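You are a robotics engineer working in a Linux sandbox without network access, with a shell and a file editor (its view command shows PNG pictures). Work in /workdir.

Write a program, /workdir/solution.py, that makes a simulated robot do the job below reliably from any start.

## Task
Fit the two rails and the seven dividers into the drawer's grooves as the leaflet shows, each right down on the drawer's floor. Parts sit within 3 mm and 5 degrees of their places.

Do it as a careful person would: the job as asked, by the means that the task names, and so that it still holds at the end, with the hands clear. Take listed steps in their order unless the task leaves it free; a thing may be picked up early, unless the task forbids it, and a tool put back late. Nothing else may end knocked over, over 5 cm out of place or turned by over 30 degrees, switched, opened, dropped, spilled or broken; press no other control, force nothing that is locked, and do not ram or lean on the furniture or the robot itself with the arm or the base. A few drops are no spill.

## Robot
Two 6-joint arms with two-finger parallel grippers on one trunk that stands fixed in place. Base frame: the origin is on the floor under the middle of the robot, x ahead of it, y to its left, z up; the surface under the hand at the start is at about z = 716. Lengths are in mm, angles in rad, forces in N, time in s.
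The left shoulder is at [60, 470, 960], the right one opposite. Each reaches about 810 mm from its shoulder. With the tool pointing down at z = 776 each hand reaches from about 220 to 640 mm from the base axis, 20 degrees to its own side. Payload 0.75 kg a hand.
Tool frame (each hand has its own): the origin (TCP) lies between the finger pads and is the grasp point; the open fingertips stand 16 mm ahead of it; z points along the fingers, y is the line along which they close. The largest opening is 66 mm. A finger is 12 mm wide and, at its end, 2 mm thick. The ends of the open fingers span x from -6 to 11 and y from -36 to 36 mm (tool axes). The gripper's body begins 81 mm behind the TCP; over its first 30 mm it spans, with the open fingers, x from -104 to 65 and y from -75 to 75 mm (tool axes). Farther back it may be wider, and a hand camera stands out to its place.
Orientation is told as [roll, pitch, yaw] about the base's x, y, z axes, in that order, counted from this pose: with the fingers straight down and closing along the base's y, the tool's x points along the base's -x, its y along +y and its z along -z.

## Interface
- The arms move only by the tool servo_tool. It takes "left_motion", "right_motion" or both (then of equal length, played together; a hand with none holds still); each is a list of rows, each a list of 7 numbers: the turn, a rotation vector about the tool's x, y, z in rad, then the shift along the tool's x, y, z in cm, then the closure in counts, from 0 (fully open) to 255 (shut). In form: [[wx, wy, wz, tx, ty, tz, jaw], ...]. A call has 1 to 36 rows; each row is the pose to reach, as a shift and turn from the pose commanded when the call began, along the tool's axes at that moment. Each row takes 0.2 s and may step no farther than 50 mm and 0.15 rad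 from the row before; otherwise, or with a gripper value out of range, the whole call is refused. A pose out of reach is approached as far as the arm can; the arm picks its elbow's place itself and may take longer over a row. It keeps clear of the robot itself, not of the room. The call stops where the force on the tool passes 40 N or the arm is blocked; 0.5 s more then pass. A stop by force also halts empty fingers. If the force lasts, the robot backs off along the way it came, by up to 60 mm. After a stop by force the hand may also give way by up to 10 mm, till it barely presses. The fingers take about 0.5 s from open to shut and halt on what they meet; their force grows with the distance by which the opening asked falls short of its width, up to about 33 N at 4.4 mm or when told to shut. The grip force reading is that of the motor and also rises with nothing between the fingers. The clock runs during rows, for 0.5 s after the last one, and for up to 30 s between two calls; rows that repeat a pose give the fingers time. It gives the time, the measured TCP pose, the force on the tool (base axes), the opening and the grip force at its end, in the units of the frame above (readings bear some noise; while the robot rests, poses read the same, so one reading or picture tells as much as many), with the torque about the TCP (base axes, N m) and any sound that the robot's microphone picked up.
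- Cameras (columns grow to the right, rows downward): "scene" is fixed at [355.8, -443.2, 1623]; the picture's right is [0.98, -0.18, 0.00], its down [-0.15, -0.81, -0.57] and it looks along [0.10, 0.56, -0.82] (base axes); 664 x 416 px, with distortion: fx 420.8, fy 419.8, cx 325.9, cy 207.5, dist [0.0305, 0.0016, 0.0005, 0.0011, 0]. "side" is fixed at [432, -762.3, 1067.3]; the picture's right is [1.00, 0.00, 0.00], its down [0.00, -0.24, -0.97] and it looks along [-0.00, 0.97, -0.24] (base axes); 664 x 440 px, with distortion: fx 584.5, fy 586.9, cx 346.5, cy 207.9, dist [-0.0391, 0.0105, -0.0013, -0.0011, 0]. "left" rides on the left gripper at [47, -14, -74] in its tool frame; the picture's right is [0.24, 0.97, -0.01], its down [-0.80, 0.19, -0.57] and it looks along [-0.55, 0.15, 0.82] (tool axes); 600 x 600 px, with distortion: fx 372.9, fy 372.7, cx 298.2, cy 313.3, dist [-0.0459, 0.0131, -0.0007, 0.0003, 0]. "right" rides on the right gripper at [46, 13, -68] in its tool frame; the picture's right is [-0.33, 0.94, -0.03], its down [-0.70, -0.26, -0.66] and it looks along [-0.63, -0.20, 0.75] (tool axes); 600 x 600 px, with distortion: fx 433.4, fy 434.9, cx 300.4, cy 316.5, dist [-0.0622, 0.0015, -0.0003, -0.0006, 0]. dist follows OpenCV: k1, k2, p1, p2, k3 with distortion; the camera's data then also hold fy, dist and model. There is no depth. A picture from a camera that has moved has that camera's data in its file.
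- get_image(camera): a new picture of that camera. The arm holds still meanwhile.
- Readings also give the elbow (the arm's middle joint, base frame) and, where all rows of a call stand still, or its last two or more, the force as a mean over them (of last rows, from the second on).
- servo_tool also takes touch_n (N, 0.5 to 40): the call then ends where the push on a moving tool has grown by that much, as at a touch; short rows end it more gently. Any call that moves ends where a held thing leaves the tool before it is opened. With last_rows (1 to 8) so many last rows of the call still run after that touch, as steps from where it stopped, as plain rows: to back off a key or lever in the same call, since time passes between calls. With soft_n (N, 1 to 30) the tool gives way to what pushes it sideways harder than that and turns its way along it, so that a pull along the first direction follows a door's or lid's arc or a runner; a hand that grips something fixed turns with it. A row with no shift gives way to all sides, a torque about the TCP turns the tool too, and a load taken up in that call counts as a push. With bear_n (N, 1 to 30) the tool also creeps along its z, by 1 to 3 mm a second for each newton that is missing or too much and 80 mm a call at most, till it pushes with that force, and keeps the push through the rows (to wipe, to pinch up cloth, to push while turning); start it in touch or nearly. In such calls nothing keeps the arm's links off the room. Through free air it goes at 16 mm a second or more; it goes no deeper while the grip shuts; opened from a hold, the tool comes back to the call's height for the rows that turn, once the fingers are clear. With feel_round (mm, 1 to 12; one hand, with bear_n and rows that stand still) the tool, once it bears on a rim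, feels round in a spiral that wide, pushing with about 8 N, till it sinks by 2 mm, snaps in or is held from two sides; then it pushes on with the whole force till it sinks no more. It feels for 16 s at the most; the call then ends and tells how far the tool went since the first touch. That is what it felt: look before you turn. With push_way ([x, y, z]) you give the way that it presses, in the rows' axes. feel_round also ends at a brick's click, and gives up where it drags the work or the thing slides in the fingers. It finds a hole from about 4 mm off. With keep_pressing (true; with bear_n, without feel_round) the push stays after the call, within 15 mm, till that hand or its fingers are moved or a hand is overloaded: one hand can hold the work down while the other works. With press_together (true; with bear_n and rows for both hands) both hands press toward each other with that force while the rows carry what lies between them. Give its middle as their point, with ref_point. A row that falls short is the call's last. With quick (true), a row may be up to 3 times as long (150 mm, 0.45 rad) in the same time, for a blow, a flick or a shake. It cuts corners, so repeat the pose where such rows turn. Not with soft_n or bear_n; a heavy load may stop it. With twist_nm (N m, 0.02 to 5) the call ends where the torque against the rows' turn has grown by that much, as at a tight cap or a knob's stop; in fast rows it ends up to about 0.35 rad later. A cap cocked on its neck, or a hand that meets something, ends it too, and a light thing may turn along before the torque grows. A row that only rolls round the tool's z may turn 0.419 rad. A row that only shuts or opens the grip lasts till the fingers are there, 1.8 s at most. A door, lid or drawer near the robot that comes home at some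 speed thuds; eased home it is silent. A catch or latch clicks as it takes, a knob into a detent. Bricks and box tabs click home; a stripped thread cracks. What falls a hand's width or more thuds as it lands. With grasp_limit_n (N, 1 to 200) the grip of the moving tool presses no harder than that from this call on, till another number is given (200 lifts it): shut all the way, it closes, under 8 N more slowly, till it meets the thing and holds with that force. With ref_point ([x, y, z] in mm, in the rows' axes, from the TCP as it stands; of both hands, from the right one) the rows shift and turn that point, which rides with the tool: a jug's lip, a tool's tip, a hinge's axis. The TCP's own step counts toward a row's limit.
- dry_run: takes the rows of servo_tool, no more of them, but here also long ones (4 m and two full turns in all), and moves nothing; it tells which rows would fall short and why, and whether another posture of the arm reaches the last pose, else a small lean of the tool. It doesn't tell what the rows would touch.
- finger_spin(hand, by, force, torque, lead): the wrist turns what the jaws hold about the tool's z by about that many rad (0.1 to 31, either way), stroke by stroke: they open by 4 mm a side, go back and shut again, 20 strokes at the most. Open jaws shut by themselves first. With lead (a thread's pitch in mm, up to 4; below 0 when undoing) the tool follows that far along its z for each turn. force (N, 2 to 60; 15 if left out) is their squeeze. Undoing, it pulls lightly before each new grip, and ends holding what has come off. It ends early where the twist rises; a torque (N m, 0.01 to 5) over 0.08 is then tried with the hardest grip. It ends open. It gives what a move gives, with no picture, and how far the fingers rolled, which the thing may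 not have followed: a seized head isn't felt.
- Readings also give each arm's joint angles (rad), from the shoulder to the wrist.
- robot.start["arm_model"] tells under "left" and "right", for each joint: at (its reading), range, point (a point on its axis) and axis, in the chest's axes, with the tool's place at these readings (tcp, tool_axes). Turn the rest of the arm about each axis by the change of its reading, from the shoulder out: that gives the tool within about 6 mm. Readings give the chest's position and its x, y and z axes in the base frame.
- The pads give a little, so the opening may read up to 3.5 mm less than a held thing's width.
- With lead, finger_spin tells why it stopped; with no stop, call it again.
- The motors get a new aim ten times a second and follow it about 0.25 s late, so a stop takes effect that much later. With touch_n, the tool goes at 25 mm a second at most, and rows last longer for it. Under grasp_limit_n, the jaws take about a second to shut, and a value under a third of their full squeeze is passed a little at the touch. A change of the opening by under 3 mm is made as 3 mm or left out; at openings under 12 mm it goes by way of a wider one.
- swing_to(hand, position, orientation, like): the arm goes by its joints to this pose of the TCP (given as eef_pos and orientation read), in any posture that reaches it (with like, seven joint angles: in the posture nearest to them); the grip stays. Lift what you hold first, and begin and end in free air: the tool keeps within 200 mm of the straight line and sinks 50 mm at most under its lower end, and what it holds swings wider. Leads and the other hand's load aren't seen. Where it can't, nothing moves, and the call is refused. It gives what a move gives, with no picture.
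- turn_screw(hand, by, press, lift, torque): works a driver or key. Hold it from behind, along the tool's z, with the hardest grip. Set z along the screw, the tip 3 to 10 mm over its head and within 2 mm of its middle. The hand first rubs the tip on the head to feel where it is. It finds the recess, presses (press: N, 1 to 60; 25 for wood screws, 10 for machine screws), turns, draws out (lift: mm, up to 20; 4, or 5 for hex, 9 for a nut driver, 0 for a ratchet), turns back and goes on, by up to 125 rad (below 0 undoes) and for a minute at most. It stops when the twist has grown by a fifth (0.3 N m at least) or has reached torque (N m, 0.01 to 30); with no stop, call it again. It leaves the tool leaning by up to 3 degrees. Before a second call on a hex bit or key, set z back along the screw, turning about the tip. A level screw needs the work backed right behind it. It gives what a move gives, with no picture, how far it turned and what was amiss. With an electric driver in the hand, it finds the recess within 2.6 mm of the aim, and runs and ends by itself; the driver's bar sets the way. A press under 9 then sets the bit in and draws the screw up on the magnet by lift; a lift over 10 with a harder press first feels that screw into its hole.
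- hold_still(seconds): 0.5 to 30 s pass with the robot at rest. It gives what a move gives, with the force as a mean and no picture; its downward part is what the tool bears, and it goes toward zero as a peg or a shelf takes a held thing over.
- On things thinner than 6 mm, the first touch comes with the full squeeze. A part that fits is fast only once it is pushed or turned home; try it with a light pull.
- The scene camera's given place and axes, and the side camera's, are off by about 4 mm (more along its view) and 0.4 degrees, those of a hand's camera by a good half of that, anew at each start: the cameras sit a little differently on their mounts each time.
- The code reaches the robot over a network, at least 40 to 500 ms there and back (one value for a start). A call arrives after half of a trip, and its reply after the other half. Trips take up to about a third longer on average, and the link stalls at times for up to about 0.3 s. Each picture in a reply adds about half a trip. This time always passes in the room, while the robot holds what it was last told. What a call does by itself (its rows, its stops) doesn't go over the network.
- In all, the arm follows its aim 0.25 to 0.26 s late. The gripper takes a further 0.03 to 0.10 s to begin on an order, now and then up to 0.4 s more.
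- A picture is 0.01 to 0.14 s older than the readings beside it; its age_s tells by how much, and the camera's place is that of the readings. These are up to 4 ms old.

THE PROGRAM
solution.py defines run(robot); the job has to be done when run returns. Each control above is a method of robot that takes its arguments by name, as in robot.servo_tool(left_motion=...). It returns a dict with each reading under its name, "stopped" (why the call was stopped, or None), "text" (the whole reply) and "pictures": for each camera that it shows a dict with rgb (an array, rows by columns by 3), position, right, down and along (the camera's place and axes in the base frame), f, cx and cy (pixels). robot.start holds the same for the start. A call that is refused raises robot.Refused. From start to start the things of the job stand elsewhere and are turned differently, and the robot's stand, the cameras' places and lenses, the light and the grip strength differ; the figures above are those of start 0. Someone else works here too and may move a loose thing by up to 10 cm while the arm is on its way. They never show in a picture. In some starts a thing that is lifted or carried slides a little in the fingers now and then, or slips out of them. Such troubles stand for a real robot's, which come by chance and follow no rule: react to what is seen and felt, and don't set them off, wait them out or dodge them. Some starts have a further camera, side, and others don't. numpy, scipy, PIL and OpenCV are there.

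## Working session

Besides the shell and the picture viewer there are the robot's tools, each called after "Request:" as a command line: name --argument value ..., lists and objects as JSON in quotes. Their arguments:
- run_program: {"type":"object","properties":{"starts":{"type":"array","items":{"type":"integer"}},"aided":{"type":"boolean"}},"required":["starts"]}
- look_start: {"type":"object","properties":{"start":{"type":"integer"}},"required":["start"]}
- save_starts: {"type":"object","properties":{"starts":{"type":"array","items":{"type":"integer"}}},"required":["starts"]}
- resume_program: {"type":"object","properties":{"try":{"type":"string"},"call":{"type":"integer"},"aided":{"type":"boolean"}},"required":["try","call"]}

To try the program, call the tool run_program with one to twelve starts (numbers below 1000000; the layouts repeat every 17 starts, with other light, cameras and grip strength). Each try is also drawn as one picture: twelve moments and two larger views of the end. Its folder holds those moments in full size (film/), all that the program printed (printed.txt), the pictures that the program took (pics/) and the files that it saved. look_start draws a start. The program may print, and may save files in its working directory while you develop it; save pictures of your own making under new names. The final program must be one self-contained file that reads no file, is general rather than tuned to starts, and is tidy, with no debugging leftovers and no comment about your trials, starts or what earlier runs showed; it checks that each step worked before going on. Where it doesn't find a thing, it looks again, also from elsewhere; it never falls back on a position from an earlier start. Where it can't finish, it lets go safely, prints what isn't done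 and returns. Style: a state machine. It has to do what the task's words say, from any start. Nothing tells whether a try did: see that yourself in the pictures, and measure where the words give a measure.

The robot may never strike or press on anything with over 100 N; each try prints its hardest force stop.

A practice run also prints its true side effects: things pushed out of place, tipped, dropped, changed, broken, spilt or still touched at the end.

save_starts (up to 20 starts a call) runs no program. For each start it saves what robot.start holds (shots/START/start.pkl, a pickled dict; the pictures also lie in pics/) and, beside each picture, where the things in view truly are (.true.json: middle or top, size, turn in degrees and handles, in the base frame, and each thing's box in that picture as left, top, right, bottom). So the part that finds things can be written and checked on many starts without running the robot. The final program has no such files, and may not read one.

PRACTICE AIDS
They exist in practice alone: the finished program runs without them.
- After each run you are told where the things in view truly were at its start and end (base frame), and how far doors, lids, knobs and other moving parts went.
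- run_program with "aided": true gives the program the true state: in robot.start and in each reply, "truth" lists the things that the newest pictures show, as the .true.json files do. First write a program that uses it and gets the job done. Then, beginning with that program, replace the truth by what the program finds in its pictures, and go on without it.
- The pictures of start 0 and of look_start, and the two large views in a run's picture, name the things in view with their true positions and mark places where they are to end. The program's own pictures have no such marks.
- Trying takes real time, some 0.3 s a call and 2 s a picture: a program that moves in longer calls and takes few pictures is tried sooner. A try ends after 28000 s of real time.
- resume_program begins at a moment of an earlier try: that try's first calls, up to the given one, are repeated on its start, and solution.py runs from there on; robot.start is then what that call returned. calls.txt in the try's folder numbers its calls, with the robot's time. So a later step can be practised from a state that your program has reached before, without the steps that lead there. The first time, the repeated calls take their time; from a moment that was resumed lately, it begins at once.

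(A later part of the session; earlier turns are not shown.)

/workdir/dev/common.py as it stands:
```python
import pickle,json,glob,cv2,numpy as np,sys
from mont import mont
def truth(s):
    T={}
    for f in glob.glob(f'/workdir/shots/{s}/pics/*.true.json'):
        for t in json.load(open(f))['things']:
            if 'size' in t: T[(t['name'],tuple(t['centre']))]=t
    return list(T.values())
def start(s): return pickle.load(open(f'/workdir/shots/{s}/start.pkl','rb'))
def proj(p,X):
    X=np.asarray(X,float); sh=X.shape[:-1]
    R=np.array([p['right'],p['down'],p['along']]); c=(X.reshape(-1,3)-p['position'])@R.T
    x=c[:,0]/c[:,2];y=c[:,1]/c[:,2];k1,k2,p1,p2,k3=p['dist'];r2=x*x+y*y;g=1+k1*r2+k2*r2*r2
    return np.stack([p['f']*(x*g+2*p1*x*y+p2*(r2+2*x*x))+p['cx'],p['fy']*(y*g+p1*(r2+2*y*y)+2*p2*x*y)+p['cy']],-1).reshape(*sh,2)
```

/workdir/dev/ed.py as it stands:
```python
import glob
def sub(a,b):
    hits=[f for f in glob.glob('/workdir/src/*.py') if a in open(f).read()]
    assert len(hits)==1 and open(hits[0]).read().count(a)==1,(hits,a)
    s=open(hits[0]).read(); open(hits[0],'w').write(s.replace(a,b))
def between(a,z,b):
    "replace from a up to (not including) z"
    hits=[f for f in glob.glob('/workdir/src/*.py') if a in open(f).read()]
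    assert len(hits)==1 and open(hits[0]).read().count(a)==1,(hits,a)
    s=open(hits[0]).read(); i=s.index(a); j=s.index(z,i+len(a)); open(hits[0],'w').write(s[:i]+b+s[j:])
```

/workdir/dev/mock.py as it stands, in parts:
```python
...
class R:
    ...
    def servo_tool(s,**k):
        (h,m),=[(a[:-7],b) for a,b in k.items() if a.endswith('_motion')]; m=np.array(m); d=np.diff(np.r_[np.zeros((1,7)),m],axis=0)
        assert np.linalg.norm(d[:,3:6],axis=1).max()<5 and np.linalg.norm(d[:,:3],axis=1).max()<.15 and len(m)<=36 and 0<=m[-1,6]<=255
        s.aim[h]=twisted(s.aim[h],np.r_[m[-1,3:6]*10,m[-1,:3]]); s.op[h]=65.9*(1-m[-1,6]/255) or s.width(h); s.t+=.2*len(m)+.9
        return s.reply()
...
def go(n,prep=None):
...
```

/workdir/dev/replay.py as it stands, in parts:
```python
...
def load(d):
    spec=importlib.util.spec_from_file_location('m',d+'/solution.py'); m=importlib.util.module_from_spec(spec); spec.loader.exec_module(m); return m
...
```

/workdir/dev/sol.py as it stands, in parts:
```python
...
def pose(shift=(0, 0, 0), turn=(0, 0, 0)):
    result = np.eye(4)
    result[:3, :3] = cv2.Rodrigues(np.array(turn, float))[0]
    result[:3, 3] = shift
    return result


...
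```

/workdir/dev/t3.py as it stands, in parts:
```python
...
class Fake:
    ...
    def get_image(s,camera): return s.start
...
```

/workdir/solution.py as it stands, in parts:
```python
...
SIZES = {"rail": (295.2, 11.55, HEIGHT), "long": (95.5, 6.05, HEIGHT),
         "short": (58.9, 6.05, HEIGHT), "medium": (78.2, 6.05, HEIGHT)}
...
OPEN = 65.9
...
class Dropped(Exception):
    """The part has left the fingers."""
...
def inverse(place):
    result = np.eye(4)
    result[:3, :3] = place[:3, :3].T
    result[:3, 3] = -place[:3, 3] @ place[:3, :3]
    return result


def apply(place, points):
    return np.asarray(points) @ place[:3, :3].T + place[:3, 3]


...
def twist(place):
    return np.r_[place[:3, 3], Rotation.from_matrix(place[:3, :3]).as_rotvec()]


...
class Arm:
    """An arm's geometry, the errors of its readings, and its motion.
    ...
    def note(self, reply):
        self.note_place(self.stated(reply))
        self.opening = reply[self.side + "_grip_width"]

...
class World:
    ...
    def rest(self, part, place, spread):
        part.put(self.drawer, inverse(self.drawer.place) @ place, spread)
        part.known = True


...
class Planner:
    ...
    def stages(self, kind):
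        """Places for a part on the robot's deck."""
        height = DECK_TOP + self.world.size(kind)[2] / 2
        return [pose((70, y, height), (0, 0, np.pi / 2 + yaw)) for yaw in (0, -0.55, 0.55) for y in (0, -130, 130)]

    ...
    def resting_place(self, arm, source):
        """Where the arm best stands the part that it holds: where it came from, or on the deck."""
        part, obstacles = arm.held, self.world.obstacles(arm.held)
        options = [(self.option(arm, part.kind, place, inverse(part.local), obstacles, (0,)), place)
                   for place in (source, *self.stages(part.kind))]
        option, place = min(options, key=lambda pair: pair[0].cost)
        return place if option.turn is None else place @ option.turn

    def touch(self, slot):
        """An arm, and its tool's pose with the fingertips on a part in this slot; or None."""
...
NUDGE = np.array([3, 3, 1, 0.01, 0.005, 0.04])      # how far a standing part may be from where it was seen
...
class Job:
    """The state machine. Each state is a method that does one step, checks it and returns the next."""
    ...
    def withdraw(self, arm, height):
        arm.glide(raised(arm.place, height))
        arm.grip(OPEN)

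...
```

View /workdir/runs/014_start157/film.png

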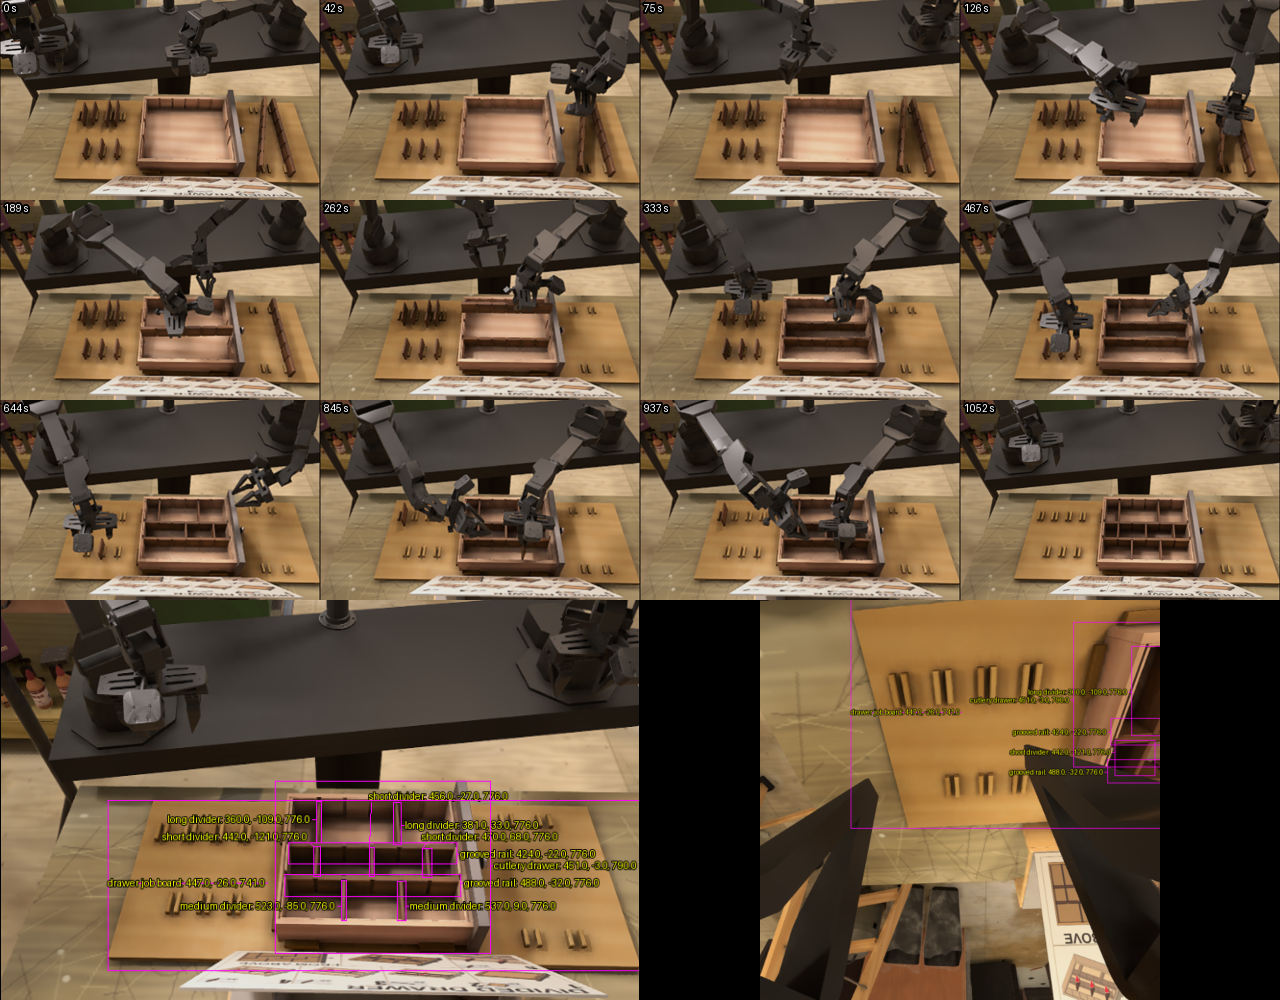

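```bash
cd /workdir; cat lg; ./lg 014 158 60 110 | cut -c1-220
```

```text
#!/bin/bash
# lg RUN START FROM TO [all]
f=/workdir/runs/$(printf %03d $1)_start$2/log.txt
if [ -z "$5" ]; then awk -F'[][ ]' -v a=$3 -v b=$4 '$2>=a && $2<=b' $f | grep -v "  see \|viewpoint\|  cand" | sed 's/  */ /g' | cut -c1-200; else awk -F'[][ ]' -v a=$3 -v b=$4 '$2>=a && $2<=b' $f | sed 's/  */ /g' | cut -c1-200; fiawk: fatal: cannot open file `/workdir/runs/012_start158/log.txt' for reading: No such file or directory
```

```bash
cd /workdir && ./lg 014 157 385 450 | cut -c1-220; echo; ./lg 014 155 410 460 | cut -c1-220
```

```text
awk: fatal: cannot open file `/workdir/runs/012_start157/log.txt' for reading: No such file or directory
awk: fatal: cannot open file `/workdir/runs/012_start155/log.txt' for reading: No such file or directory
```

```bash
cd /workdir && ./lg 14 158 58 100 | cut -c1-190; echo;  ./lg 14 157 395 445 | cut -c1-190; echo; ./lg 14 155 420 455 | cut -c1-190
```

```text
[60 162s] feet [ -0.14 1.27 107. -0.14 1.32 108.49] over rims [47.31 48.8 ] in hand [-0.78 0.24 -4.08 -8.08 1.35 0.52] True
[60 162s] STATE align rail 2
[63 167s] feet [ 2.3 3.74 59.87 1.7 1.13 78.69] over rims [ 0.17 18.99] in hand [-0.67 0.29 -4.19 -8.84 1.9 0.58] True
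[63 167s] miss [ 0.95 3.39 -4.86]
[64 170s] miss [ 1.99 -0.93 5.37]
[65 172s] miss [ 3.08 0.91 -10.48]
[66 174s] miss [-3.56 -0.96 9.39]
[67 176s] STATE enter_lead rail 2
[70 179s] feet [ 1.14 -0.44 46.42 0.79 0.41 61.04] over rims [-13.28 1.34] in hand [ -0.68 0.23 -4.27 -13.66 5.27 1.31] True
[70 179s] IN rail 0 0
[70 179s] STATE enter_tail rail 2
[71 184s] slid [ 1.31 -3.79 50.64 0.97 -2.31 64.93]
[71 184s] LEADOUT rail
[71 184s] STATE lift_out rail 2
[72 187s] STATE carry rail 2
[76 195s] feet [ -0.33 1.35 107.75 -0.34 0.82 110.29] over rims [48.06 50.6 ] in hand [ -0.89 0.17 -5.42 -13.94 -1.15 2.4 ] True
[76 195s] STATE align rail 2
[79 199s] feet [ 4.82 1.29 62.89 4.33 2.7 79.93] over rims [ 3.2 20.24] in hand [-0.7 0.16 -4.76 -8.97 -1.83 7.04] True
[79 199s] miss [ 3.68 1.2 -1.88]
[80 202s] miss [ 1.34 0.24 -0.34]
[81 204s] miss [-0.89 1.49 1.48]
[82 206s] miss [ 0.37 -0.06 6.03]
[82 206s] STATE enter_lead rail 2
[85 211s] jolt rail 0.60 0.74 [-0.3 0.26 0.69 10.22 10.16 -5.54]
[85 211s] feet [ 1.59 0.74 44.13 1.4 0.67 54.69] over rims [-15.56 -5. ] in hand [-0.79 0.38 -3.55 -5.28 20.4 0.02] True
[85 211s] IN rail 0 0
[85 211s] STATE enter_tail rail 2
[86 215s] slid [ 1. -2.18 45.15 0.58 0.51 60.98]
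[86 215s] LEADOUT rail
[86 215s] STATE lift_out rail 2
[87 218s] STATE carry rail 2
[87 218s] REGRASP False True
[87 218s] STATE set_down rail 2
[90 229s] in hand [-0.77 0.41 -3.46 -3.99 19.69 -0.59]
[92 234s] set down [-1.19 -0.44 3.28 -0.25 10.34 2.29]
[97 242s] STATE plan rail 2
[97 242s] LEG rail 2 left 0.53 grasp [-30. 0. -1.21 0. -0.48 0. ] from [ 69.91 -130.4 858.94] to slot gap 0
[97 242s] STATE approach rail 2
[99 250s] STATE pick rail 2

[395 780s] miss [-0.6 -0.76 1.29]
[396 782s] STATE enter_lead medium divider in groove 2
[399 784s] feet [-1.46 2.08 58.16 -1.46 1.8 57.28] over rims [0.6 9.46] in hand [ 0.08 0.05 1. -1.24 -8.51 0.79] True
[402 791s] jolt medium 0.72 0.89 [ 0.37 0.15 0.36 3.61 21.26 -6.85]
[402 791s] feet [ 1.12 0.38 55.48 1.08 -0.1 53.11] over rims [-2.09 5.29] in hand [ 0.41 0.21 1.56 0. 15.75 -5.56] True
[405 798s] feet [-0.25 0.74 55.99 -0.26 1.06 56.87] over rims [-1.57 9.05] in hand [ 0.08 0.12 1.09 1.19 -3.49 -2.75] True
[405 798s] MISSED medium 0
[405 798s] STATE lift_out medium divider in groove 2
[406 802s] STATE carry medium divider in groove 2
[410 807s] feet [-0.54 0.25 73.59 -0.54 0.38 73.05] over rims [16.02 25.23] in hand [ 0.19 0.15 1.21 0.87 3.03 -2.66] True
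[410 807s] STATE align medium divider in groove 2
[413 811s] feet [ 0.09 0.66 68.11 0.09 0.74 68.03] over rims [10.54 20.21] in hand [-0.08 0.19 0.9 0.15 -2.27 -4.37] True
[413 811s] miss [-0.7 0.61 5.56]
[414 814s] miss [-0.26 -0.01 0.27]
[414 814s] STATE enter_lead medium divider in groove 2
[417 816s] feet [ 0.45 0.29 54.86 0.45 0.31 55.4 ] over rims [-2.71 7.57] in hand [ 0.06 0.22 1.1 -0.08 -10.87 -4.02] True
[417 816s] IN medium 0 0
[417 816s] STATE enter_tail medium divider in groove 2
[418 819s] slid [-0.33 0.89 55.31 -0.33 1.11 55.61]
[421 823s] jolt medium -0.03 0.85 [ 0.44 -0.14 1.22 -7.17 -28.45 32.65]
[421 823s] feet [ 1.41 0.84 55.91 1.35 3.81 55.67] over rims [-1.67 7.84] in hand [ 0.95 0.09 2.64 -8.15 -21.1 28.92] True
[421 823s] MISSED medium 1
[422 827s] slid [ 1.37 0.58 55.71 1.36 1.22 56.16]
[425 830s] jolt medium 0.00 0.77 [ 0.17 -0.28 0.69 -9.81 -56.77 27.28]
[425 830s] feet [ 1.34 0.66 55.09 1.27 2.81 52.51] over rims [-2.48 4.68] in hand [ 1.02 -0.06 2.86 -26.73 8.97 51.55] True
[428 837s] jolt medium 0.65 0.80 [ 0.42 0.03 0.52 -13.92 24.94 19.18]
[428 837s] feet [-0.31 0.72 57.77 -1.1 0.44 46.74] over rims [ 0.2 -1.09] in hand [ 1.79 0.24 3.07 -56.29 153.97 63.31] True
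[428 837s] MISSED medium 1
[429 845s] slid [ 2.32 -3.45 54.36 2.32 -3.67 53.48]
[429 845s] LEADOUT medium
[429 845s] STATE lift_out medium divider in groove 2
[430 848s] STATE carry medium divider in groove 2
[430 848s] REGRASP True True
[430 848s] STATE set_down medium divider in groove 2
[436 862s] in hand [ 2.22 0.16 1.47 -55.27 159.7 63.96]
[439 869s] set down [-0.45 -0.43 0.58 -2.47 4.67 0.71]
[444 876s] STATE plan medium divider in groove 2
[444 876s] LEG medium divider in groove 2 left 0.77 grasp [ 0. 0. 3.91 0. -0.48 0. ] from [ 69.63 -0.73 857.38] to slot gap 0
[444 876s] STATE approach medium divider in groove 2

[421 866s] feet [-0.22 1.37 54.85 -0.23 1.28 54.14] over rims [-0.93 7.81] in hand [ 1.43 -0.23 0.15 0.22 -1.9 -1.16] True
[423 872s] jolt medium 0.20 0.49 [-0.22 0.01 0.7 -1.74 92.85 0.86]
[424 872s] feet [ 0.21 0.99 54.64 -0.17 0.97 47.1 ] over rims [-1.14 0.77] in hand [ 1.46 -0.18 0.62 -1.45 97.5 1.84] True
[427 880s] feet [ 2.8 3.32 48.42 2.8 2.65 48.02] over rims [-7.35 1.69] in hand [ 1.52 -0.2 0.61 -0.72 100.9 0.71] True
[427 880s] IN medium 0 2.50
[427 880s] STATE enter_tail medium divider in groove 2
[428 884s] slid [ 2.85 2.9 50.18 2.85 2.63 50.63]
[428 884s] LEADOUT medium
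[428 884s] STATE lift_out medium divider in groove 2
[429 886s] STATE carry medium divider in groove 2
[433 893s] feet [-0.9 2.33 73.96 -0.9 1.74 73.55] over rims [18.18 27.22] in hand [ 1.48 -0.14 0.47 -0.42 98.54 -5.26] True
[433 893s] STATE align medium divider in groove 2
[436 897s] feet [ 2.52 -0.29 55.78 2.51 -0.17 56.15] over rims [0.01 9.82] in hand [ 1.53 -0.07 0.86 -1.13 100.59 -5.64] True
[436 897s] miss [ 1.58 -0.06 -5. ]
[437 900s] miss [0.01 0.03 1.19]
[437 900s] STATE enter_lead medium divider in groove 2
[440 903s] feet [-0.47 1.56 55.46 -0.47 1.57 54.77] over rims [-0.31 8.44] in hand [ 1.58 -0.03 0.94 -1.23 102.69 -6.23] True
[442 910s] jolt medium 0.35 0.64 [ -0.59 0.11 0.38 -2.4 106.95 -7.4 ]
[443 910s] feet [-0.25 0.56 54.63 -0.69 -0.09 46.53] over rims [-1.15 0.2 ] in hand [ 1.64 0.03 1.37 -2.34 208.55 -6.42] True
[443 910s] MISSED medium 0
[443 910s] STATE lift_out medium divider in groove 2
[444 914s] STATE carry medium divider in groove 2
[444 914s] REGRASP True True
[444 914s] STATE set_down medium divider in groove 2
[446 921s] in hand [ 1.79 0.04 1.66 -2.19 203.63 -4.19]
[450 930s] set down [ 0.14 0.02 1.5 -0.55 1.03 0.99]
[455 937s] STATE plan medium divider in groove 2
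[455 937s] LEG medium divider in groove 2 left 0.06 grasp [ 0. 0. -2.83 0. 0.16 0. ] from [ 70.57 130.99 857.23] to slot gap 0
[455 937s] STATE approach medium divider in groove 2
```

```bash
cd /workdir && grep -l "slipped" runs/*/log.txt runs/*/printed.txt 2>/dev/null; for f in $(grep -l "slipped" runs/0{09,10,11,12}*/log.txt); do echo == $f; grep -n -B4 -A8 "slipped" $f | grep -v "  see\|viewpoint\|cand" | sed 's/  */ /g' | cut -c1-170 | head -14; done
```

```text
runs/011_start108/log.txt
runs/011_start117/log.txt
runs/013_start137/log.txt
runs/013_start140/log.txt
runs/013_start141/log.txt
runs/013_start143/log.txt
runs/013_start144/log.txt
runs/013_start148/log.txt
runs/011_start108/printed.txt
runs/011_start117/printed.txt
runs/013_start137/printed.txt
runs/013_start140/printed.txt
runs/013_start141/printed.txt
runs/013_start143/printed.txt
runs/013_start144/printed.txt
runs/013_start148/printed.txt
== runs/011_start108/log.txt
55-[50 113s] grasp miss [-0.15 -0.18 -0.94 3.38 -3.23 -2.46]
56-[51 114s] width 10.10
57-[52 116s] TEXT servo_tool stopped in row 6 (left hand): the held thing left the tool; the commanded pose is now the measured one ['stopped in row 6 (left hand): the he
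58:[52 116s] TROUBLE the rail part slipped out of the left hand
59-[52 116s] STATE note_drop rail 2
60-[57 120s] STATE finish rail 2
61-[59 129s] STATE report rail 2
62-[59 129s] real 127.23 cpu 21.54
== runs/011_start117/log.txt
55-[52 138s] grasp miss [-0.1 0.3 -0.17 -0.63 -0.89 1.79]
56-[53 140s] width 11.10
57-[54 142s] TEXT servo_tool stopped in row 6 (left hand): the held thing left the tool; the commanded pose is now the measured one ['stopped in row 6 (left hand): the he
58:[54 142s] TROUBLE the rail part slipped out of the left hand
59-[54 142s] STATE note_drop rail 2
60-[59 147s] STATE finish rail 2
61-[61 158s] STATE report rail 2
62-[61 158s] real 151.72 cpu 23.55
```

```bash
cd /workdir && cat dev/hook.py | head -60; grep -l "left the tool" runs/*/log.txt runs/*/printed.txt runs/*/calls.txt 2>/dev/null | head -20; sed -n 50,54p runs/011_start108/calls.txt | cut -c1-250
```

```text
# ---- development recorder
import pickle as _pk, time as _tm, traceback as _tb
_REC = []; _CALLS = []; _LOG = []; _NOW = [0.0]
np.set_printoptions(precision=2, suppress=True, linewidth=200)
def log(*a):
    _LOG.append(f'[{len(_CALLS)} {_NOW[0]:.0f}s] ' + ' '.join(f'{x:.2f}' if isinstance(x, (float, np.floating)) else str(x) for x in a))
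def rec(tag, **k): _REC.append((tag, len(_CALLS), k))
def spy(*a, **k): pass
class _Tap:
    def __init__(s, r): s._r = r; s.start = r.start; s.Refused = r.Refused
    def __getattr__(s, n):
        def f(**k):
            try: o = getattr(s._r, n)(**k)
            except s._r.Refused as e:
                _CALLS.append((n, k, str(e))); log('REFUSED', n, e); raise
            c = dict(o); c['pictures'] = {m: dict(p, rgb=None) for m, p in (o.get('pictures') or {}).items()}
            _CALLS.append((n, k, c)); _NOW[0] = o.get('time', _NOW[0])
            odd = [l for l in o.get('text', '').split('\n') if l and not l.startswith(('stops so far', 'time', 'left_', 'right_', 'chest', 'left joints', 'right joints'))]
            if n != 'get_image' and (odd or o.get('stopped')): log('TEXT', n, o.get('stopped'), odd)
            return o
        return f
_run = run
def run(robot):
    t = _tm.time()
    try: _run(_Tap(robot))
    except BaseException: log(_tb.format_exc()); print(_tb.format_exc()[-400:])
    log('real', _tm.time() - t, 'cpu', _tm.process_time())
    open('log.txt', 'w').write('\n'.join(_LOG) + '\n'); _pk.dump(_REC, open('rec.pkl', 'wb'))
    for c in _CALLS:
        if isinstance(c[2], dict):
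            for p in c[2]['pictures'].values(): p['rgb'] = None
    _pk.dump((robot.start, _CALLS), open('calls.pkl', 'wb'))
runs/011_start108/log.txt
runs/011_start117/log.txt
runs/013_start140/log.txt
50 112.7 s servo_tool
51 114.2 s servo_tool
52 116.4 s servo_tool
53 117.5 s hold_still
54 118.4 s swing_to
```

```bash
cd /workdir && ./py - <<'E'
import pickle
for r,n in (('011_start108',52),('011_start117',54)):
    s,C=pickle.load(open(f'runs/{r}/calls.pkl','rb'))
    for c in C[n-2:n+1]:
        print(r,c[0],c[2]['time'],c[2]['left_eef_pos'],c[2]['left_grip_width'],c[2]['left_gripper_force'],[round(x[5],1) for x in c[1].get('left_motion',[])], [l for l in c[2]['text'].split('\n') if not l.startswith(('left','right','chest','time'))])
E
grep -h "TEXT" runs/01[24]*/log.txt | sed 's/^\[[^]]*\] //' | cut -c1-140 | sort | uniq -c | sort -rn | head
```

```text
011_start108 servo_tool 114.2 [470.4, 327.7, 773.4] 10.1 32.8 [0.0, 0.0, 0.0] []
011_start108 servo_tool 116.4 [469.3, 328.3, 831.8] 0.0 25.4 [-1.0, -2.5, -3.8, -5.3, -6.8, -8.3, -9.8, -10.7, -11.1, -11.3, -11.4, -11.5, -11.6] ['stopped in row 6 (left hand): the held thing left the tool; the commanded pose is now the measured one']
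011_start108 hold_still 117.5 [470.4, 328.0, 831.4] 0.0 26.8 [] []
011_start117 servo_tool 139.9 [429.2, 275.3, 780.3] 11.1 25.1 [0.0, 0.0, 0.0] []
011_start117 servo_tool 142.5 [428.5, 277.1, 846.9] 0.0 17.4 [-1.0, -2.5, -3.8, -5.3, -6.8, -8.3, -9.8, -10.7, -11.2, -11.4, -11.5, -11.6, -11.6] ['stopped in row 6 (left hand): the held thing left the tool; the commanded pose is now the measured one']
011_start117 hold_still 143.9 [428.5, 277.1, 846.9] 0.0 17.8 [] []
```

```bash
cd /workdir && ./py - <<'E'
from ed import *
between('''    def resting_place(self, arm, source):''','''    def touch(self, slot):''','''    def resting_place(self, arm, source):
        """Where the arm best stands the part that it holds: on the deck, or else where it came from."""
        part, obstacles = arm.held, self.world.obstacles(arm.held)
        options = [(self.option(arm, part.kind, place, inverse(part.local), obstacles, (0,)), place)
                   for place in self.stages(part.kind)]
        option, place = min(options, key=lambda pair: pair[0].cost)
        return source if option.turn is None else place @ option.turn

''')
E
cat > dev/droptest.py <<'E'


# ---- development: open the fingers during each first lift and see how the part lands
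_N = Counter(); _send = Arm.send
def send(self, aims):
    if self.held and len(aims) > 4:
        held, self.held = self.held, None
        n = 3 + _N['k'] % 2; _N['k'] += 1
        steps = np.array([twist(inverse(self.aim) @ aim) for aim in aims])
        wide = 255 * (1 - (SIZES[held.kind][1] + 1.5) / OPEN)
        rows = [np.r_[s[3:], s[:3] / 10, self.closure if i < n - 1 else wide].tolist() for i, s in enumerate(steps)]
        self.note(self.robot.servo_tool(**{self.side + "_motion": rows})); self.aim = aims[-1]; self.closure = wide
        self.held = held
        raise Dropped('test')
    _send(self, aims)
def note_drop(self):
    arm, part = self.leg.arm, self.leg.part
    self.world.rest(part, self.source, NUDGE / 2); arm.held = None; self.withdraw(arm, 30)
    t = self.world.robot.get_image(camera=arm.side)['truth']
    t = min((x for x in t if part.kind in x['name']), key=lambda x: np.linalg.norm(np.array(x['centre']) - self.source[:3, 3]))
    print('DROP', part.kind, np.round(apply(inverse(self.source), t['centre'])), 'tilt', t['tilt'], t['foot_top_z'])
    self.slot.part, self.slot.checked = part, True
    return self.plan
Arm.send, Job.note_drop = send, note_drop
Job.inspect = lambda self: self.finish
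E
./build && cat dev/droptest.py >> solution.py && ./py -m py_compile solution.py && echo ok
```

```text
1790 solution.py
ok
```

Request:
run_program --starts '[1,4,6,7]' --aided true

```text
start 1: the program ran to its end; ended at 361 s after 160 calls; force stops 0; side effects: none; picture: runs/015_start1/film.png
truly, at the start (base frame, mm): grooved rail middle [396.0, 365.0, 752.0], turned 27.0 degrees; grooved rail middle [376.0, 443.0, 752.0], turned -172.0 degrees; long divider middle [376.0, -129.0, 752.0], turned 98.0 degrees; long divider middle [383.0, -180.0, 752.0], turned 98.0 degrees; short divider middle [521.0, -108.0, 752.0], turned 98.0 degrees; short divider middle [513.0, -146.0, 752.0], turned 97.0 degrees; short divider middle [533.0, -193.0, 752.0], turned 90.0 degrees; medium divider middle [387.0, -208.0, 752.0], turned 88.0 degrees; medium divider middle [398.0, -284.0, 752.0], turned 98.0 degrees; cutlery drawer middle [420.0, 135.0, 776.0], turned -82.0 degrees; drawer job board middle [423.0, 113.0, 727.0], turned -82.0 degrees; drawer leaflet middle [692.0, 152.0, 917.0], turned -82.0 degrees; drawer leaflet riser middle [693.0, 152.0, 749.0], turned -82.0 degrees
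truly, at the end (base frame, mm): grooved rail middle [394.0, 366.0, 752.0], turned 27.0 degrees; grooved rail middle [375.0, 443.0, 752.0], turned -172.0 degrees; long divider middle [375.0, -129.0, 752.0], turned 98.0 degrees; long divider middle [383.0, -181.0, 752.0], turned 98.0 degrees; short divider middle [521.0, -108.0, 752.0], turned 97.0 degrees; short divider middle [512.0, -145.0, 752.0], turned 97.0 degrees; short divider middle [533.0, -192.0, 752.0], turned 90.0 degrees; medium divider middle [387.0, -208.0, 752.0], turned 88.0 degrees; medium divider middle [397.0, -284.0, 752.0], turned 98.0 degrees; work light switch middle [225.0, -608.0, 1061.0], turned to 25.0 degrees (shut -25.0, open 25.0); cutlery drawer middle [420.0, 135.0, 776.0], turned -82.0 degrees; work light middle [237.0, -591.0, 883.0], turned -36.0 degrees; drawer job board middle [423.0, 113.0, 727.0], turned -82.0 degrees; work light battery middle [158.0, -705.0, 1029.0], turned -36.0 degrees
truly, parts that move: work light switch turns from -25 (shut) to 25 (open) degrees: 25 at the start, 25 to 25 on the way, 25 at the end
test
DROP rail [ 1. -0. -1.] tilt 0 [728.0, 776.0]
test
DROP rail [-1.  2. -1.] tilt 0 [728.0, 776.0]
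test
DROP long [-4. -3. -1.] tilt 0 [728.0, 776.0]
test
DROP long [ 3.  3. -1.] tilt 0 [728.0, 776.0]
test
DROP short [-3. -4. -1.] tilt 0 [728.0, 776.0]
test
DROP short [-4. -4. -1.] tilt 0 [728.0, 776.0]
test
DROP short [-2. -4. -1.] tilt 0 [728.0, 776.0]
test
DROP medium [-5. -3. -1.] tilt 0 [728.0, 776.0]
test
DROP medium [-4. -4. -1.] tilt 0 [728.0, 776.0]
All parts are fitted.

start 4: the program ran to its end; ended at 343 s after 161 calls; force stops 0; side effects: none; picture: runs/015_start4/film.png
truly, at the start (base frame, mm): grooved rail middle [472.0, 245.0, 766.0], turned 158.0 degrees; grooved rail middle [495.0, 306.0, 766.0], turned 172.0 degrees; long divider middle [325.0, -265.0, 766.0], turned 82.0 degrees; long divider middle [323.0, -297.0, 766.0], turned 82.0 degrees; short divider middle [477.0, -266.0, 766.0], turned 82.0 degrees; short divider middle [470.0, -318.0, 766.0], turned 82.0 degrees; short divider middle [462.0, -370.0, 766.0], turned 82.0 degrees; medium divider middle [316.0, -349.0, 766.0], turned 82.0 degrees; medium divider middle [315.0, -384.0, 766.0], turned 86.0 degrees; cutlery drawer middle [449.0, -3.0, 790.0], turned -98.0 degrees; drawer job board middle [446.0, -25.0, 741.0], turned -98.0 degrees; drawer leaflet middle [714.0, -65.0, 931.0], turned -98.0 degrees; drawer leaflet riser middle [716.0, -65.0, 763.0], turned -98.0 degrees
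truly, at the end (base frame, mm): grooved rail middle [471.0, 246.0, 766.0], turned 157.0 degrees; grooved rail middle [494.0, 306.0, 766.0], turned 171.0 degrees; long divider middle [325.0, -265.0, 766.0], turned 82.0 degrees; long divider middle [324.0, -297.0, 766.0], turned 82.0 degrees; short divider middle [476.0, -267.0, 766.0], turned 82.0 degrees; short divider middle [468.0, -319.0, 766.0], turned 82.0 degrees; short divider middle [461.0, -370.0, 766.0], turned 82.0 degrees; medium divider middle [315.0, -347.0, 766.0], turned 82.0 degrees; medium divider middle [316.0, -385.0, 766.0], turned 87.0 degrees; drawer job board middle [446.0, -25.0, 741.0], turned -98.0 degrees; cutlery drawer middle [449.0, -3.0, 790.0], turned -98.0 degrees
truly, parts that move: work light switch turns from -25 (shut) to 25 (open) degrees: 25 at the start, 25 to 25 on the way, 25 at the end
test
DROP rail [ 7. -7. -1.] tilt 0 [742.0, 790.0]
test
DROP rail [-5.  7. -1.] tilt 0 [742.0, 790.0]
test
DROP long [-4. -8. -1.] tilt 0 [742.0, 790.0]
test
DROP long [ 5.  8. -1.] tilt 0 [742.0, 790.0]
test
DROP short [ 2.  9. -1.] tilt 0 [742.0, 790.0]
test
DROP short [ -5. -10.  -1.] tilt 0 [742.0, 790.0]
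test
DROP short [ 3.  9. -1.] tilt 0 [742.0, 790.0]
test
DROP medium [ 5.  9. -1.] tilt 6 [742.0, 790.0]
test
DROP medium [ 8.  7. -1.] tilt 0 [742.0, 790.0]
All parts are fitted.

start 6: the program ran to its end; ended at 385 s after 159 calls; force stops 0; side effects: none; picture: runs/015_start6/film.png
truly, at the start (base frame, mm): grooved rail middle [437.0, 321.0, 758.0], turned -174.0 degrees; grooved rail middle [436.0, 399.0, 758.0], turned 169.0 degrees; long divider middle [410.0, -165.0, 758.0], turned 96.0 degrees; long divider middle [409.0, -191.0, 758.0], turned 90.0 degrees; short divider middle [566.0, -148.0, 758.0], turned 97.0 degrees; short divider middle [547.0, -182.0, 758.0], turned 89.0 degrees; short divider middle [553.0, -232.0, 758.0], turned 91.0 degrees; medium divider middle [421.0, -266.0, 758.0], turned 96.0 degrees; medium divider middle [431.0, -331.0, 758.0], turned 96.0 degrees; cutlery drawer middle [462.0, 90.0, 781.0], turned -84.0 degrees; drawer job board middle [464.0, 68.0, 734.0], turned -84.0 degrees; drawer leaflet middle [736.0, 100.0, 924.0], turned -85.0 degrees
truly, at the end (base frame, mm): grooved rail middle [436.0, 319.0, 758.0], turned -174.0 degrees; grooved rail middle [433.0, 382.0, 752.0], turned 171.0 degrees; long divider middle [409.0, -165.0, 758.0], turned 96.0 degrees; long divider middle [409.0, -192.0, 758.0], turned 89.0 degrees; short divider middle [565.0, -149.0, 758.0], turned 96.0 degrees; short divider middle [547.0, -183.0, 758.0], turned 89.0 degrees; short divider middle [552.0, -233.0, 758.0], turned 91.0 degrees; medium divider middle [423.0, -265.0, 758.0], turned 96.0 degrees; medium divider middle [431.0, -332.0, 758.0], turned 96.0 degrees; cutlery drawer middle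 [462.0, 90.0, 781.0], turned -84.0 degrees; work light middle [253.0, -629.0, 890.0], turned -38.0 degrees; drawer job board middle [464.0, 68.0, 734.0], turned -84.0 degrees
test
DROP rail [-9.  4.  0.] tilt 0 [735.0, 781.0]
test
DROP rail [ 9. 16. -6.] tilt 54 [734.0, 770.0]
test
DROP long [-1.  5.  1.] tilt 0 [735.0, 781.0]
test
DROP long [-0.  5.  1.] tilt 0 [735.0, 781.0]
test
DROP short [-1.  6.  2.] tilt 0 [735.0, 781.0]
test
DROP short [-1.  6.  2.] tilt 0 [735.0, 781.0]
test
DROP short [-1.  7.  1.] tilt 0 [735.0, 781.0]
test
DROP medium [3. 6. 2.] tilt 0 [735.0, 781.0]
test
DROP medium [2. 5. 2.] tilt 0 [735.0, 781.0]
All parts are fitted.

start 7: the program ran to its end; ended at 369 s after 158 calls; force stops 0; side effects: none; picture: runs/015_start7/film.png
truly, at the start (base frame, mm): grooved rail middle [518.0, 206.0, 768.0], turned 166.0 degrees; grooved rail middle [526.0, 278.0, 768.0], turned 155.0 degrees; long divider middle [299.0, -273.0, 768.0], turned 62.0 degrees; long divider middle [308.0, -308.0, 768.0], turned 76.0 degrees; short divider middle [462.0, -313.0, 768.0], turned 79.0 degrees; short divider middle [452.0, -343.0, 768.0], turned 76.0 degrees; short divider middle [445.0, -380.0, 768.0], turned 75.0 degrees; medium divider middle [306.0, -340.0, 768.0], turned 69.0 degrees; medium divider middle [279.0, -382.0, 768.0], turned 88.0 degrees; cutlery drawer middle [461.0, -27.0, 792.0], turned -104.0 degrees; drawer job board middle [455.0, -49.0, 743.0], turned -104.0 degrees; work light switch middle [3.0, -645.0, 1077.0], turned to 25.0 degrees (shut -25.0, open 25.0)
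truly, at the end (base frame, mm): grooved rail middle [517.0, 206.0, 768.0], turned 166.0 degrees; grooved rail middle [526.0, 280.0, 768.0], turned 155.0 degrees; long divider middle [298.0, -272.0, 768.0], turned 61.0 degrees; long divider middle [308.0, -308.0, 768.0], turned 76.0 degrees; short divider middle [461.0, -314.0, 768.0], turned 79.0 degrees; short divider middle [453.0, -343.0, 768.0], turned 76.0 degrees; short divider middle [443.0, -380.0, 768.0], turned 74.0 degrees; medium divider middle [306.0, -339.0, 768.0], turned 70.0 degrees; medium divider middle [280.0, -381.0, 768.0], turned 88.0 degrees; drawer job board middle [455.0, -49.0, 743.0], turned -104.0 degrees; cutlery drawer middle [461.0, -27.0, 792.0], turned -104.0 degrees
truly, parts that move: work light switch turns from -25 (shut) to 25 (open) degrees: 25 at the start, 25 to 25 on the way, 25 at the end
test
DROP rail [5. 1. 0.] tilt 0 [744.0, 792.0]
test
DROP rail [5. 2. 0.] tilt 0 [744.0, 792.0]
test
DROP long [-1. -1.  1.] tilt 0 [744.0, 792.0]
test
DROP long [1. 1. 1.] tilt 0 [744.0, 792.0]
test
DROP short [-3. -1.  0.] tilt 0 [744.0, 792.0]
test
DROP short [-0. -0.  1.] tilt 0 [744.0, 792.0]
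test
DROP short [-2. -1.  1.] tilt 0 [744.0, 792.0]
test
DROP medium [-0.  1.  1.] tilt 0 [744.0, 792.0]
test
DROP medium [-1.  0.  1.] tilt 0 [744.0, 792.0]
All parts are fitted.
```

```bash
cd /workdir && cat dev/mock.py; awk 'length > 120 && !/#dbg/ {print FILENAME": "FNR": "length}' src/*.py
```

```text
"kinematic mock with stubbed vision: ./py dev/mock.py 0 1 2 ; logs in /tmp/mockN.txt"
from common import *
import sol,time,traceback
from sol import *
class R:
    Refused=KeyError
    def __init__(s,n):
        s.start=start(n); s.t=0; s.aim={}; s.op={'left':65.9,'right':65.9}; T=truth(n)
        b=[t for t in T if t['name']=='drawer job board'][0]; s.sc=b['size'][0]/866.4
        s.D=pose((*b['centre'][:2],b['foot_top_z'][0]+13.5*s.sc),(0,0,np.radians(b['yaw']+90)))
        s.P=[('rail' if 'rail' in t['name'] else t['name'].split()[0],pose((*t['centre'][:2],s.D[2,3]+HEIGHT/2*s.sc),(0,0,np.radians(t['yaw']+(0 if 'rail' in t['name'] else 90))))) for t in T if 'rail' in t['name'] or 'divider' in t['name']]
    def reply(s):
        o=dict(stopped=None,text='',time=s.t)
        for h,T in s.aim.items(): o.update({h+'_eef_pos':T[:3,3],h+'_orientation':Rotation.from_matrix((T@DOWN)[:3,:3]).as_euler('xyz'),h+'_grip_width':s.op[h],h+'_joint angles':0})
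        return o
    def hold_still(s,**k): return s.reply()
    swing_to=hold_still
    def servo_tool(s,**k):
        (h,m),=[(a[:-7],b) for a,b in k.items() if a.endswith('_motion')]; m=np.array(m); d=np.diff(np.r_[np.zeros((1,7)),m],axis=0)
        assert np.linalg.norm(d[:,3:6],axis=1).max()<5 and np.linalg.norm(d[:,:3],axis=1).max()<.15 and len(m)<=36 and 0<=m[-1,6]<=255
        s.aim[h]=twisted(s.aim[h],np.r_[m[-1,3:6]*10,m[-1,:3]]); s.op[h]=65.9*(1-m[-1,6]/255) or s.width(h); s.t+=.2*len(m)+.9
        return s.reply()
    def width(s,h): return s.job.world.size(s.job.slot.kind)[1]-1
class Pic(Picture):
    def __init__(s,cam,hidden): s.camera,s.hidden,s.place=cam,hidden,cam.place
def look(s,camera):
    cl=[]
    for a in s.arms:
        f,l=a.clouds(a.joints,a.opening); cl+=f if a is camera.parent else f+l
    return Pic(camera,camera.covered_by(cl))
def locate(s,p,b,jolt=None):
    n=len(p.outline(b.shape,s.view(p.place,b.place),s.screens(p.place,b)).points); log('  see',p.camera.name,b.kind,n); return True if n>=30 else None
def find_drawer(s):
    r=s.robot._r; s.scale.value=r.sc; s.drawer.put(None,r.D,np.zeros(6)); s.drawer.known=True; s.belief.covariance*=.003; return True
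def find_standing(s,pics,parts,*a):
    r=s.robot._r
    for p in parts:
        if p.parent is None and not p.local[:3,3].any(): i=[k for k,_ in r.P].index(p.kind); s.rest(p,r.P.pop(i)[1],np.zeros(6))
        p.known=True
World.look,World.locate,World.find_drawer,World.find_standing,World.sight_fingers=look,locate,find_drawer,find_standing,lambda *a:0
def go(n,prep=None):
    sol._LOG.clear(); sol._CALLS.clear(); sol._REC.clear(); r=R(n); t=time.time(); r.job=j=Job(sol._Tap(r))
    for a in j.world.arms: r.aim[a.side]=a.start_place; a.lead*=0; a.lead_covariance*=0
    if prep: prep(r,j)
    print(n,end=': ')
    try: j.run()
    except Exception: traceback.print_exc()
    open(f'/tmp/mock{n}.txt','w').write('\n'.join(sol._LOG)); import re
    print('  ',round(r.t),'s cpu',round(time.time()-t),' '.join(re.sub(r'.*LEG (\w)\D*(\d) (\w)\w+ (\S+) grasp.* to (.).* gap (\d+)',r'\1\2\3\4\5\6',l).replace('s0','').replace('[0','D') for l in sol._LOG if 'LEG' in l),flush=True)
if __name__=='__main__':
    for n in sys.argv[1:]: go(int(n))
src/2_vision.py: 108: 125
src/2_vision.py: 143: 121
src/3_arm.py: 93: 121
src/3_arm.py: 221: 121
src/4_world.py: 20: 124
src/4_world.py: 64: 124
src/4_world.py: 107: 131
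src/4_world.py: 168: 133
src/4_world.py: 196: 128
src/4_world.py: 227: 125
src/5_plan.py: 32: 121
src/5_plan.py: 67: 121
src/5_plan.py: 73: 125
src/6_job.py: 175: 121
src/6_job.py: 319: 122
```

```bash
cd /workdir && ./build >/dev/null && cat > dev/far.py <<'E'
"mock on shifted layouts: far.py n,dx,dy,ddeg ..."
from mock import *
for a in sys.argv[1:]:
    n,dx,dy,da=map(float,a.split(','))
    def prep(r,j):
        c=r.D[:3,3]; M=pose(c+(dx,dy,0),(0,0,np.radians(da)))@pose(-c); r.D=M@r.D; r.P=[(k,M@p) for k,p in r.P]
    print(a,end=' -> '); go(int(n),prep); import shutil; shutil.copy(f'/tmp/mock{int(n)}.txt',f'/tmp/far{a}.txt')
E
./py - <<'E'
from mock import *
for n in range(17):
    r=R(n); t=twist(r.D); print(n, t[:3].round(), round(np.degrees(t[5])), 'robot in board frame', inverse(r.D)[:2,3].round(), 'scale', round(r.sc,3))
E
(./py dev/far.py 14,15,0,0 14,30,0,0 14,0,30,8 14,0,60,14 > /tmp/m0.txt 2>&1 & ./py dev/far.py 13,-25,0,0 0,60,30,3 16,40,-50,-6 11,-70,30,3 > /tmp/m1.txt 2>&1; wait); cat /tmp/m0.txt /tmp/m1.txt | cut -c1-250
```

```text
0 [479. 157. 729.] 13 robot in board frame [-502.  -45.] scale 1.0
1 [423. 113. 727.] 8 robot in board frame [-435.  -53.] scale 0.987
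2 [415.  53. 740.] -2 robot in board frame [-413.  -67.] scale 0.963
3 [493. -29. 734.] -14 robot in board frame [-485.  -91.] scale 0.997
4 [446. -25. 741.] -8 robot in board frame [-445.  -37.] scale 0.993
5 [493.  14. 733.] -4 robot in board frame [-491.  -48.] scale 1.034
6 [464.  68. 734.] 6 robot in board frame [-469.  -19.] scale 0.959
7 [455. -49. 743.] -14 robot in board frame [-453.  -63.] scale 0.991
8 [398.  46. 733.] 11 robot in board frame [-399.   31.] scale 0.998
9 [368.  37. 730.] 4 robot in board frame [-370.  -11.] scale 0.964
10 [538. -36. 737.] -14 robot in board frame [-531.  -95.] scale 1.035
11 [447. 171. 736.] 12 robot in board frame [-473.  -74.] scale 1.031
12 [430. 146. 740.] 11 robot in board frame [-450.  -61.] scale 0.959
13 [346.  64. 739.] -2 robot in board frame [-344.  -76.] scale 1.016
14 [570. -37. 730.] -13 robot in board frame [-564.  -92.] scale 1.026
15 [372.   8. 740.] -7 robot in board frame [-368.  -53.] scale 1.033
16 [467. -79. 743.] -8 robot in board frame [-473.   13.] scale 1.018
14,15,0,0 -> 14: All parts are fitted.
   819 s cpu 42 r2l3.29D r2r1.69 r1l1.96D r1r0.34 l2r1.76D l2l0.23 l5r0.02 s1r2.77D s1l1.26 s3r3.48s24 s5r0.19 m2r8.45D m2l6.93s40 m4r4.20D m4r2.66s24
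14,30,0,0 -> 14: Not done: medium divider in groove 2, medium divider in groove 4
   1040 s cpu 86 r2l4.32D r2r2.68s24 r1l2.11D r1r0.45 l2r1.84D l2l0.31 l5r0.03 s1r3.15D s1l1.63s8 s3r5.51D s3l3.95s32 s5r0.31
14,0,30,8 -> 14: All parts are fitted.
   806 s cpu 40 r2l6.00D r2r4.48s40 r1l2.00D r1r0.47 l2r1.64D l2l0.11 l5r0.02 s1r1.99D s1l0.46 s3r3.01s24 s5r0.30 m2r4.73D m2l3.21s24 m4r4.46D m4r2.94s24
14,0,60,14 -> 14: Not done: rail 2, rail 1, long divider in groove 2, long divider in groove 5, short divider in groove 1, short divider in groove 3, short divider in groove 5, medium divider in groove 2, medium divider in groove 4
   316 s cpu 30 
13,-25,0,0 -> 13: All parts are fitted.
   719 s cpu 37 r2l0.05 r1l0.05 l2r1.56D l2l0.02 l5r0.06 s1r1.55D s1l0.02 s3r0.35 s5r0.02 m2r1.68D m2l0.02 m4r0.16
0,60,30,3 -> 0: All parts are fitted.
   881 s cpu 94 r2l0.05 r1l0.04 l2r1.58D l2l0.01 l5r1.68D l5l0.06 s1r2.82D s1l0.02 s3r3.09D s3l0.03 s5r5.74D s5l0.63 m2r1.70D m2l0.04 m4r2.09D m4l0.56
16,40,-50,-6 -> 16: All parts are fitted.
   694 s cpu 36 r2l1.59D r2r0.05 r1l1.62D r1r0.02 l2r0.04 l5r0.04 s1r1.44 s3r0.05 s5r0.02 m2r0.88 m4r0.08
11,-70,30,3 -> 11: the left arm has no clear route
the left arm has no clear route
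the left arm has no clear route
All parts are fitted.
   776 s cpu 55 r2l0.07 r1l0.08 l2l0.36 l5r0.24 s1r1.73D s1l0.04 s3r1.57D s3l0.02 s5r1.65s8 m2r1.54D m2l0.03 m4r1.52D m4l0.01
```

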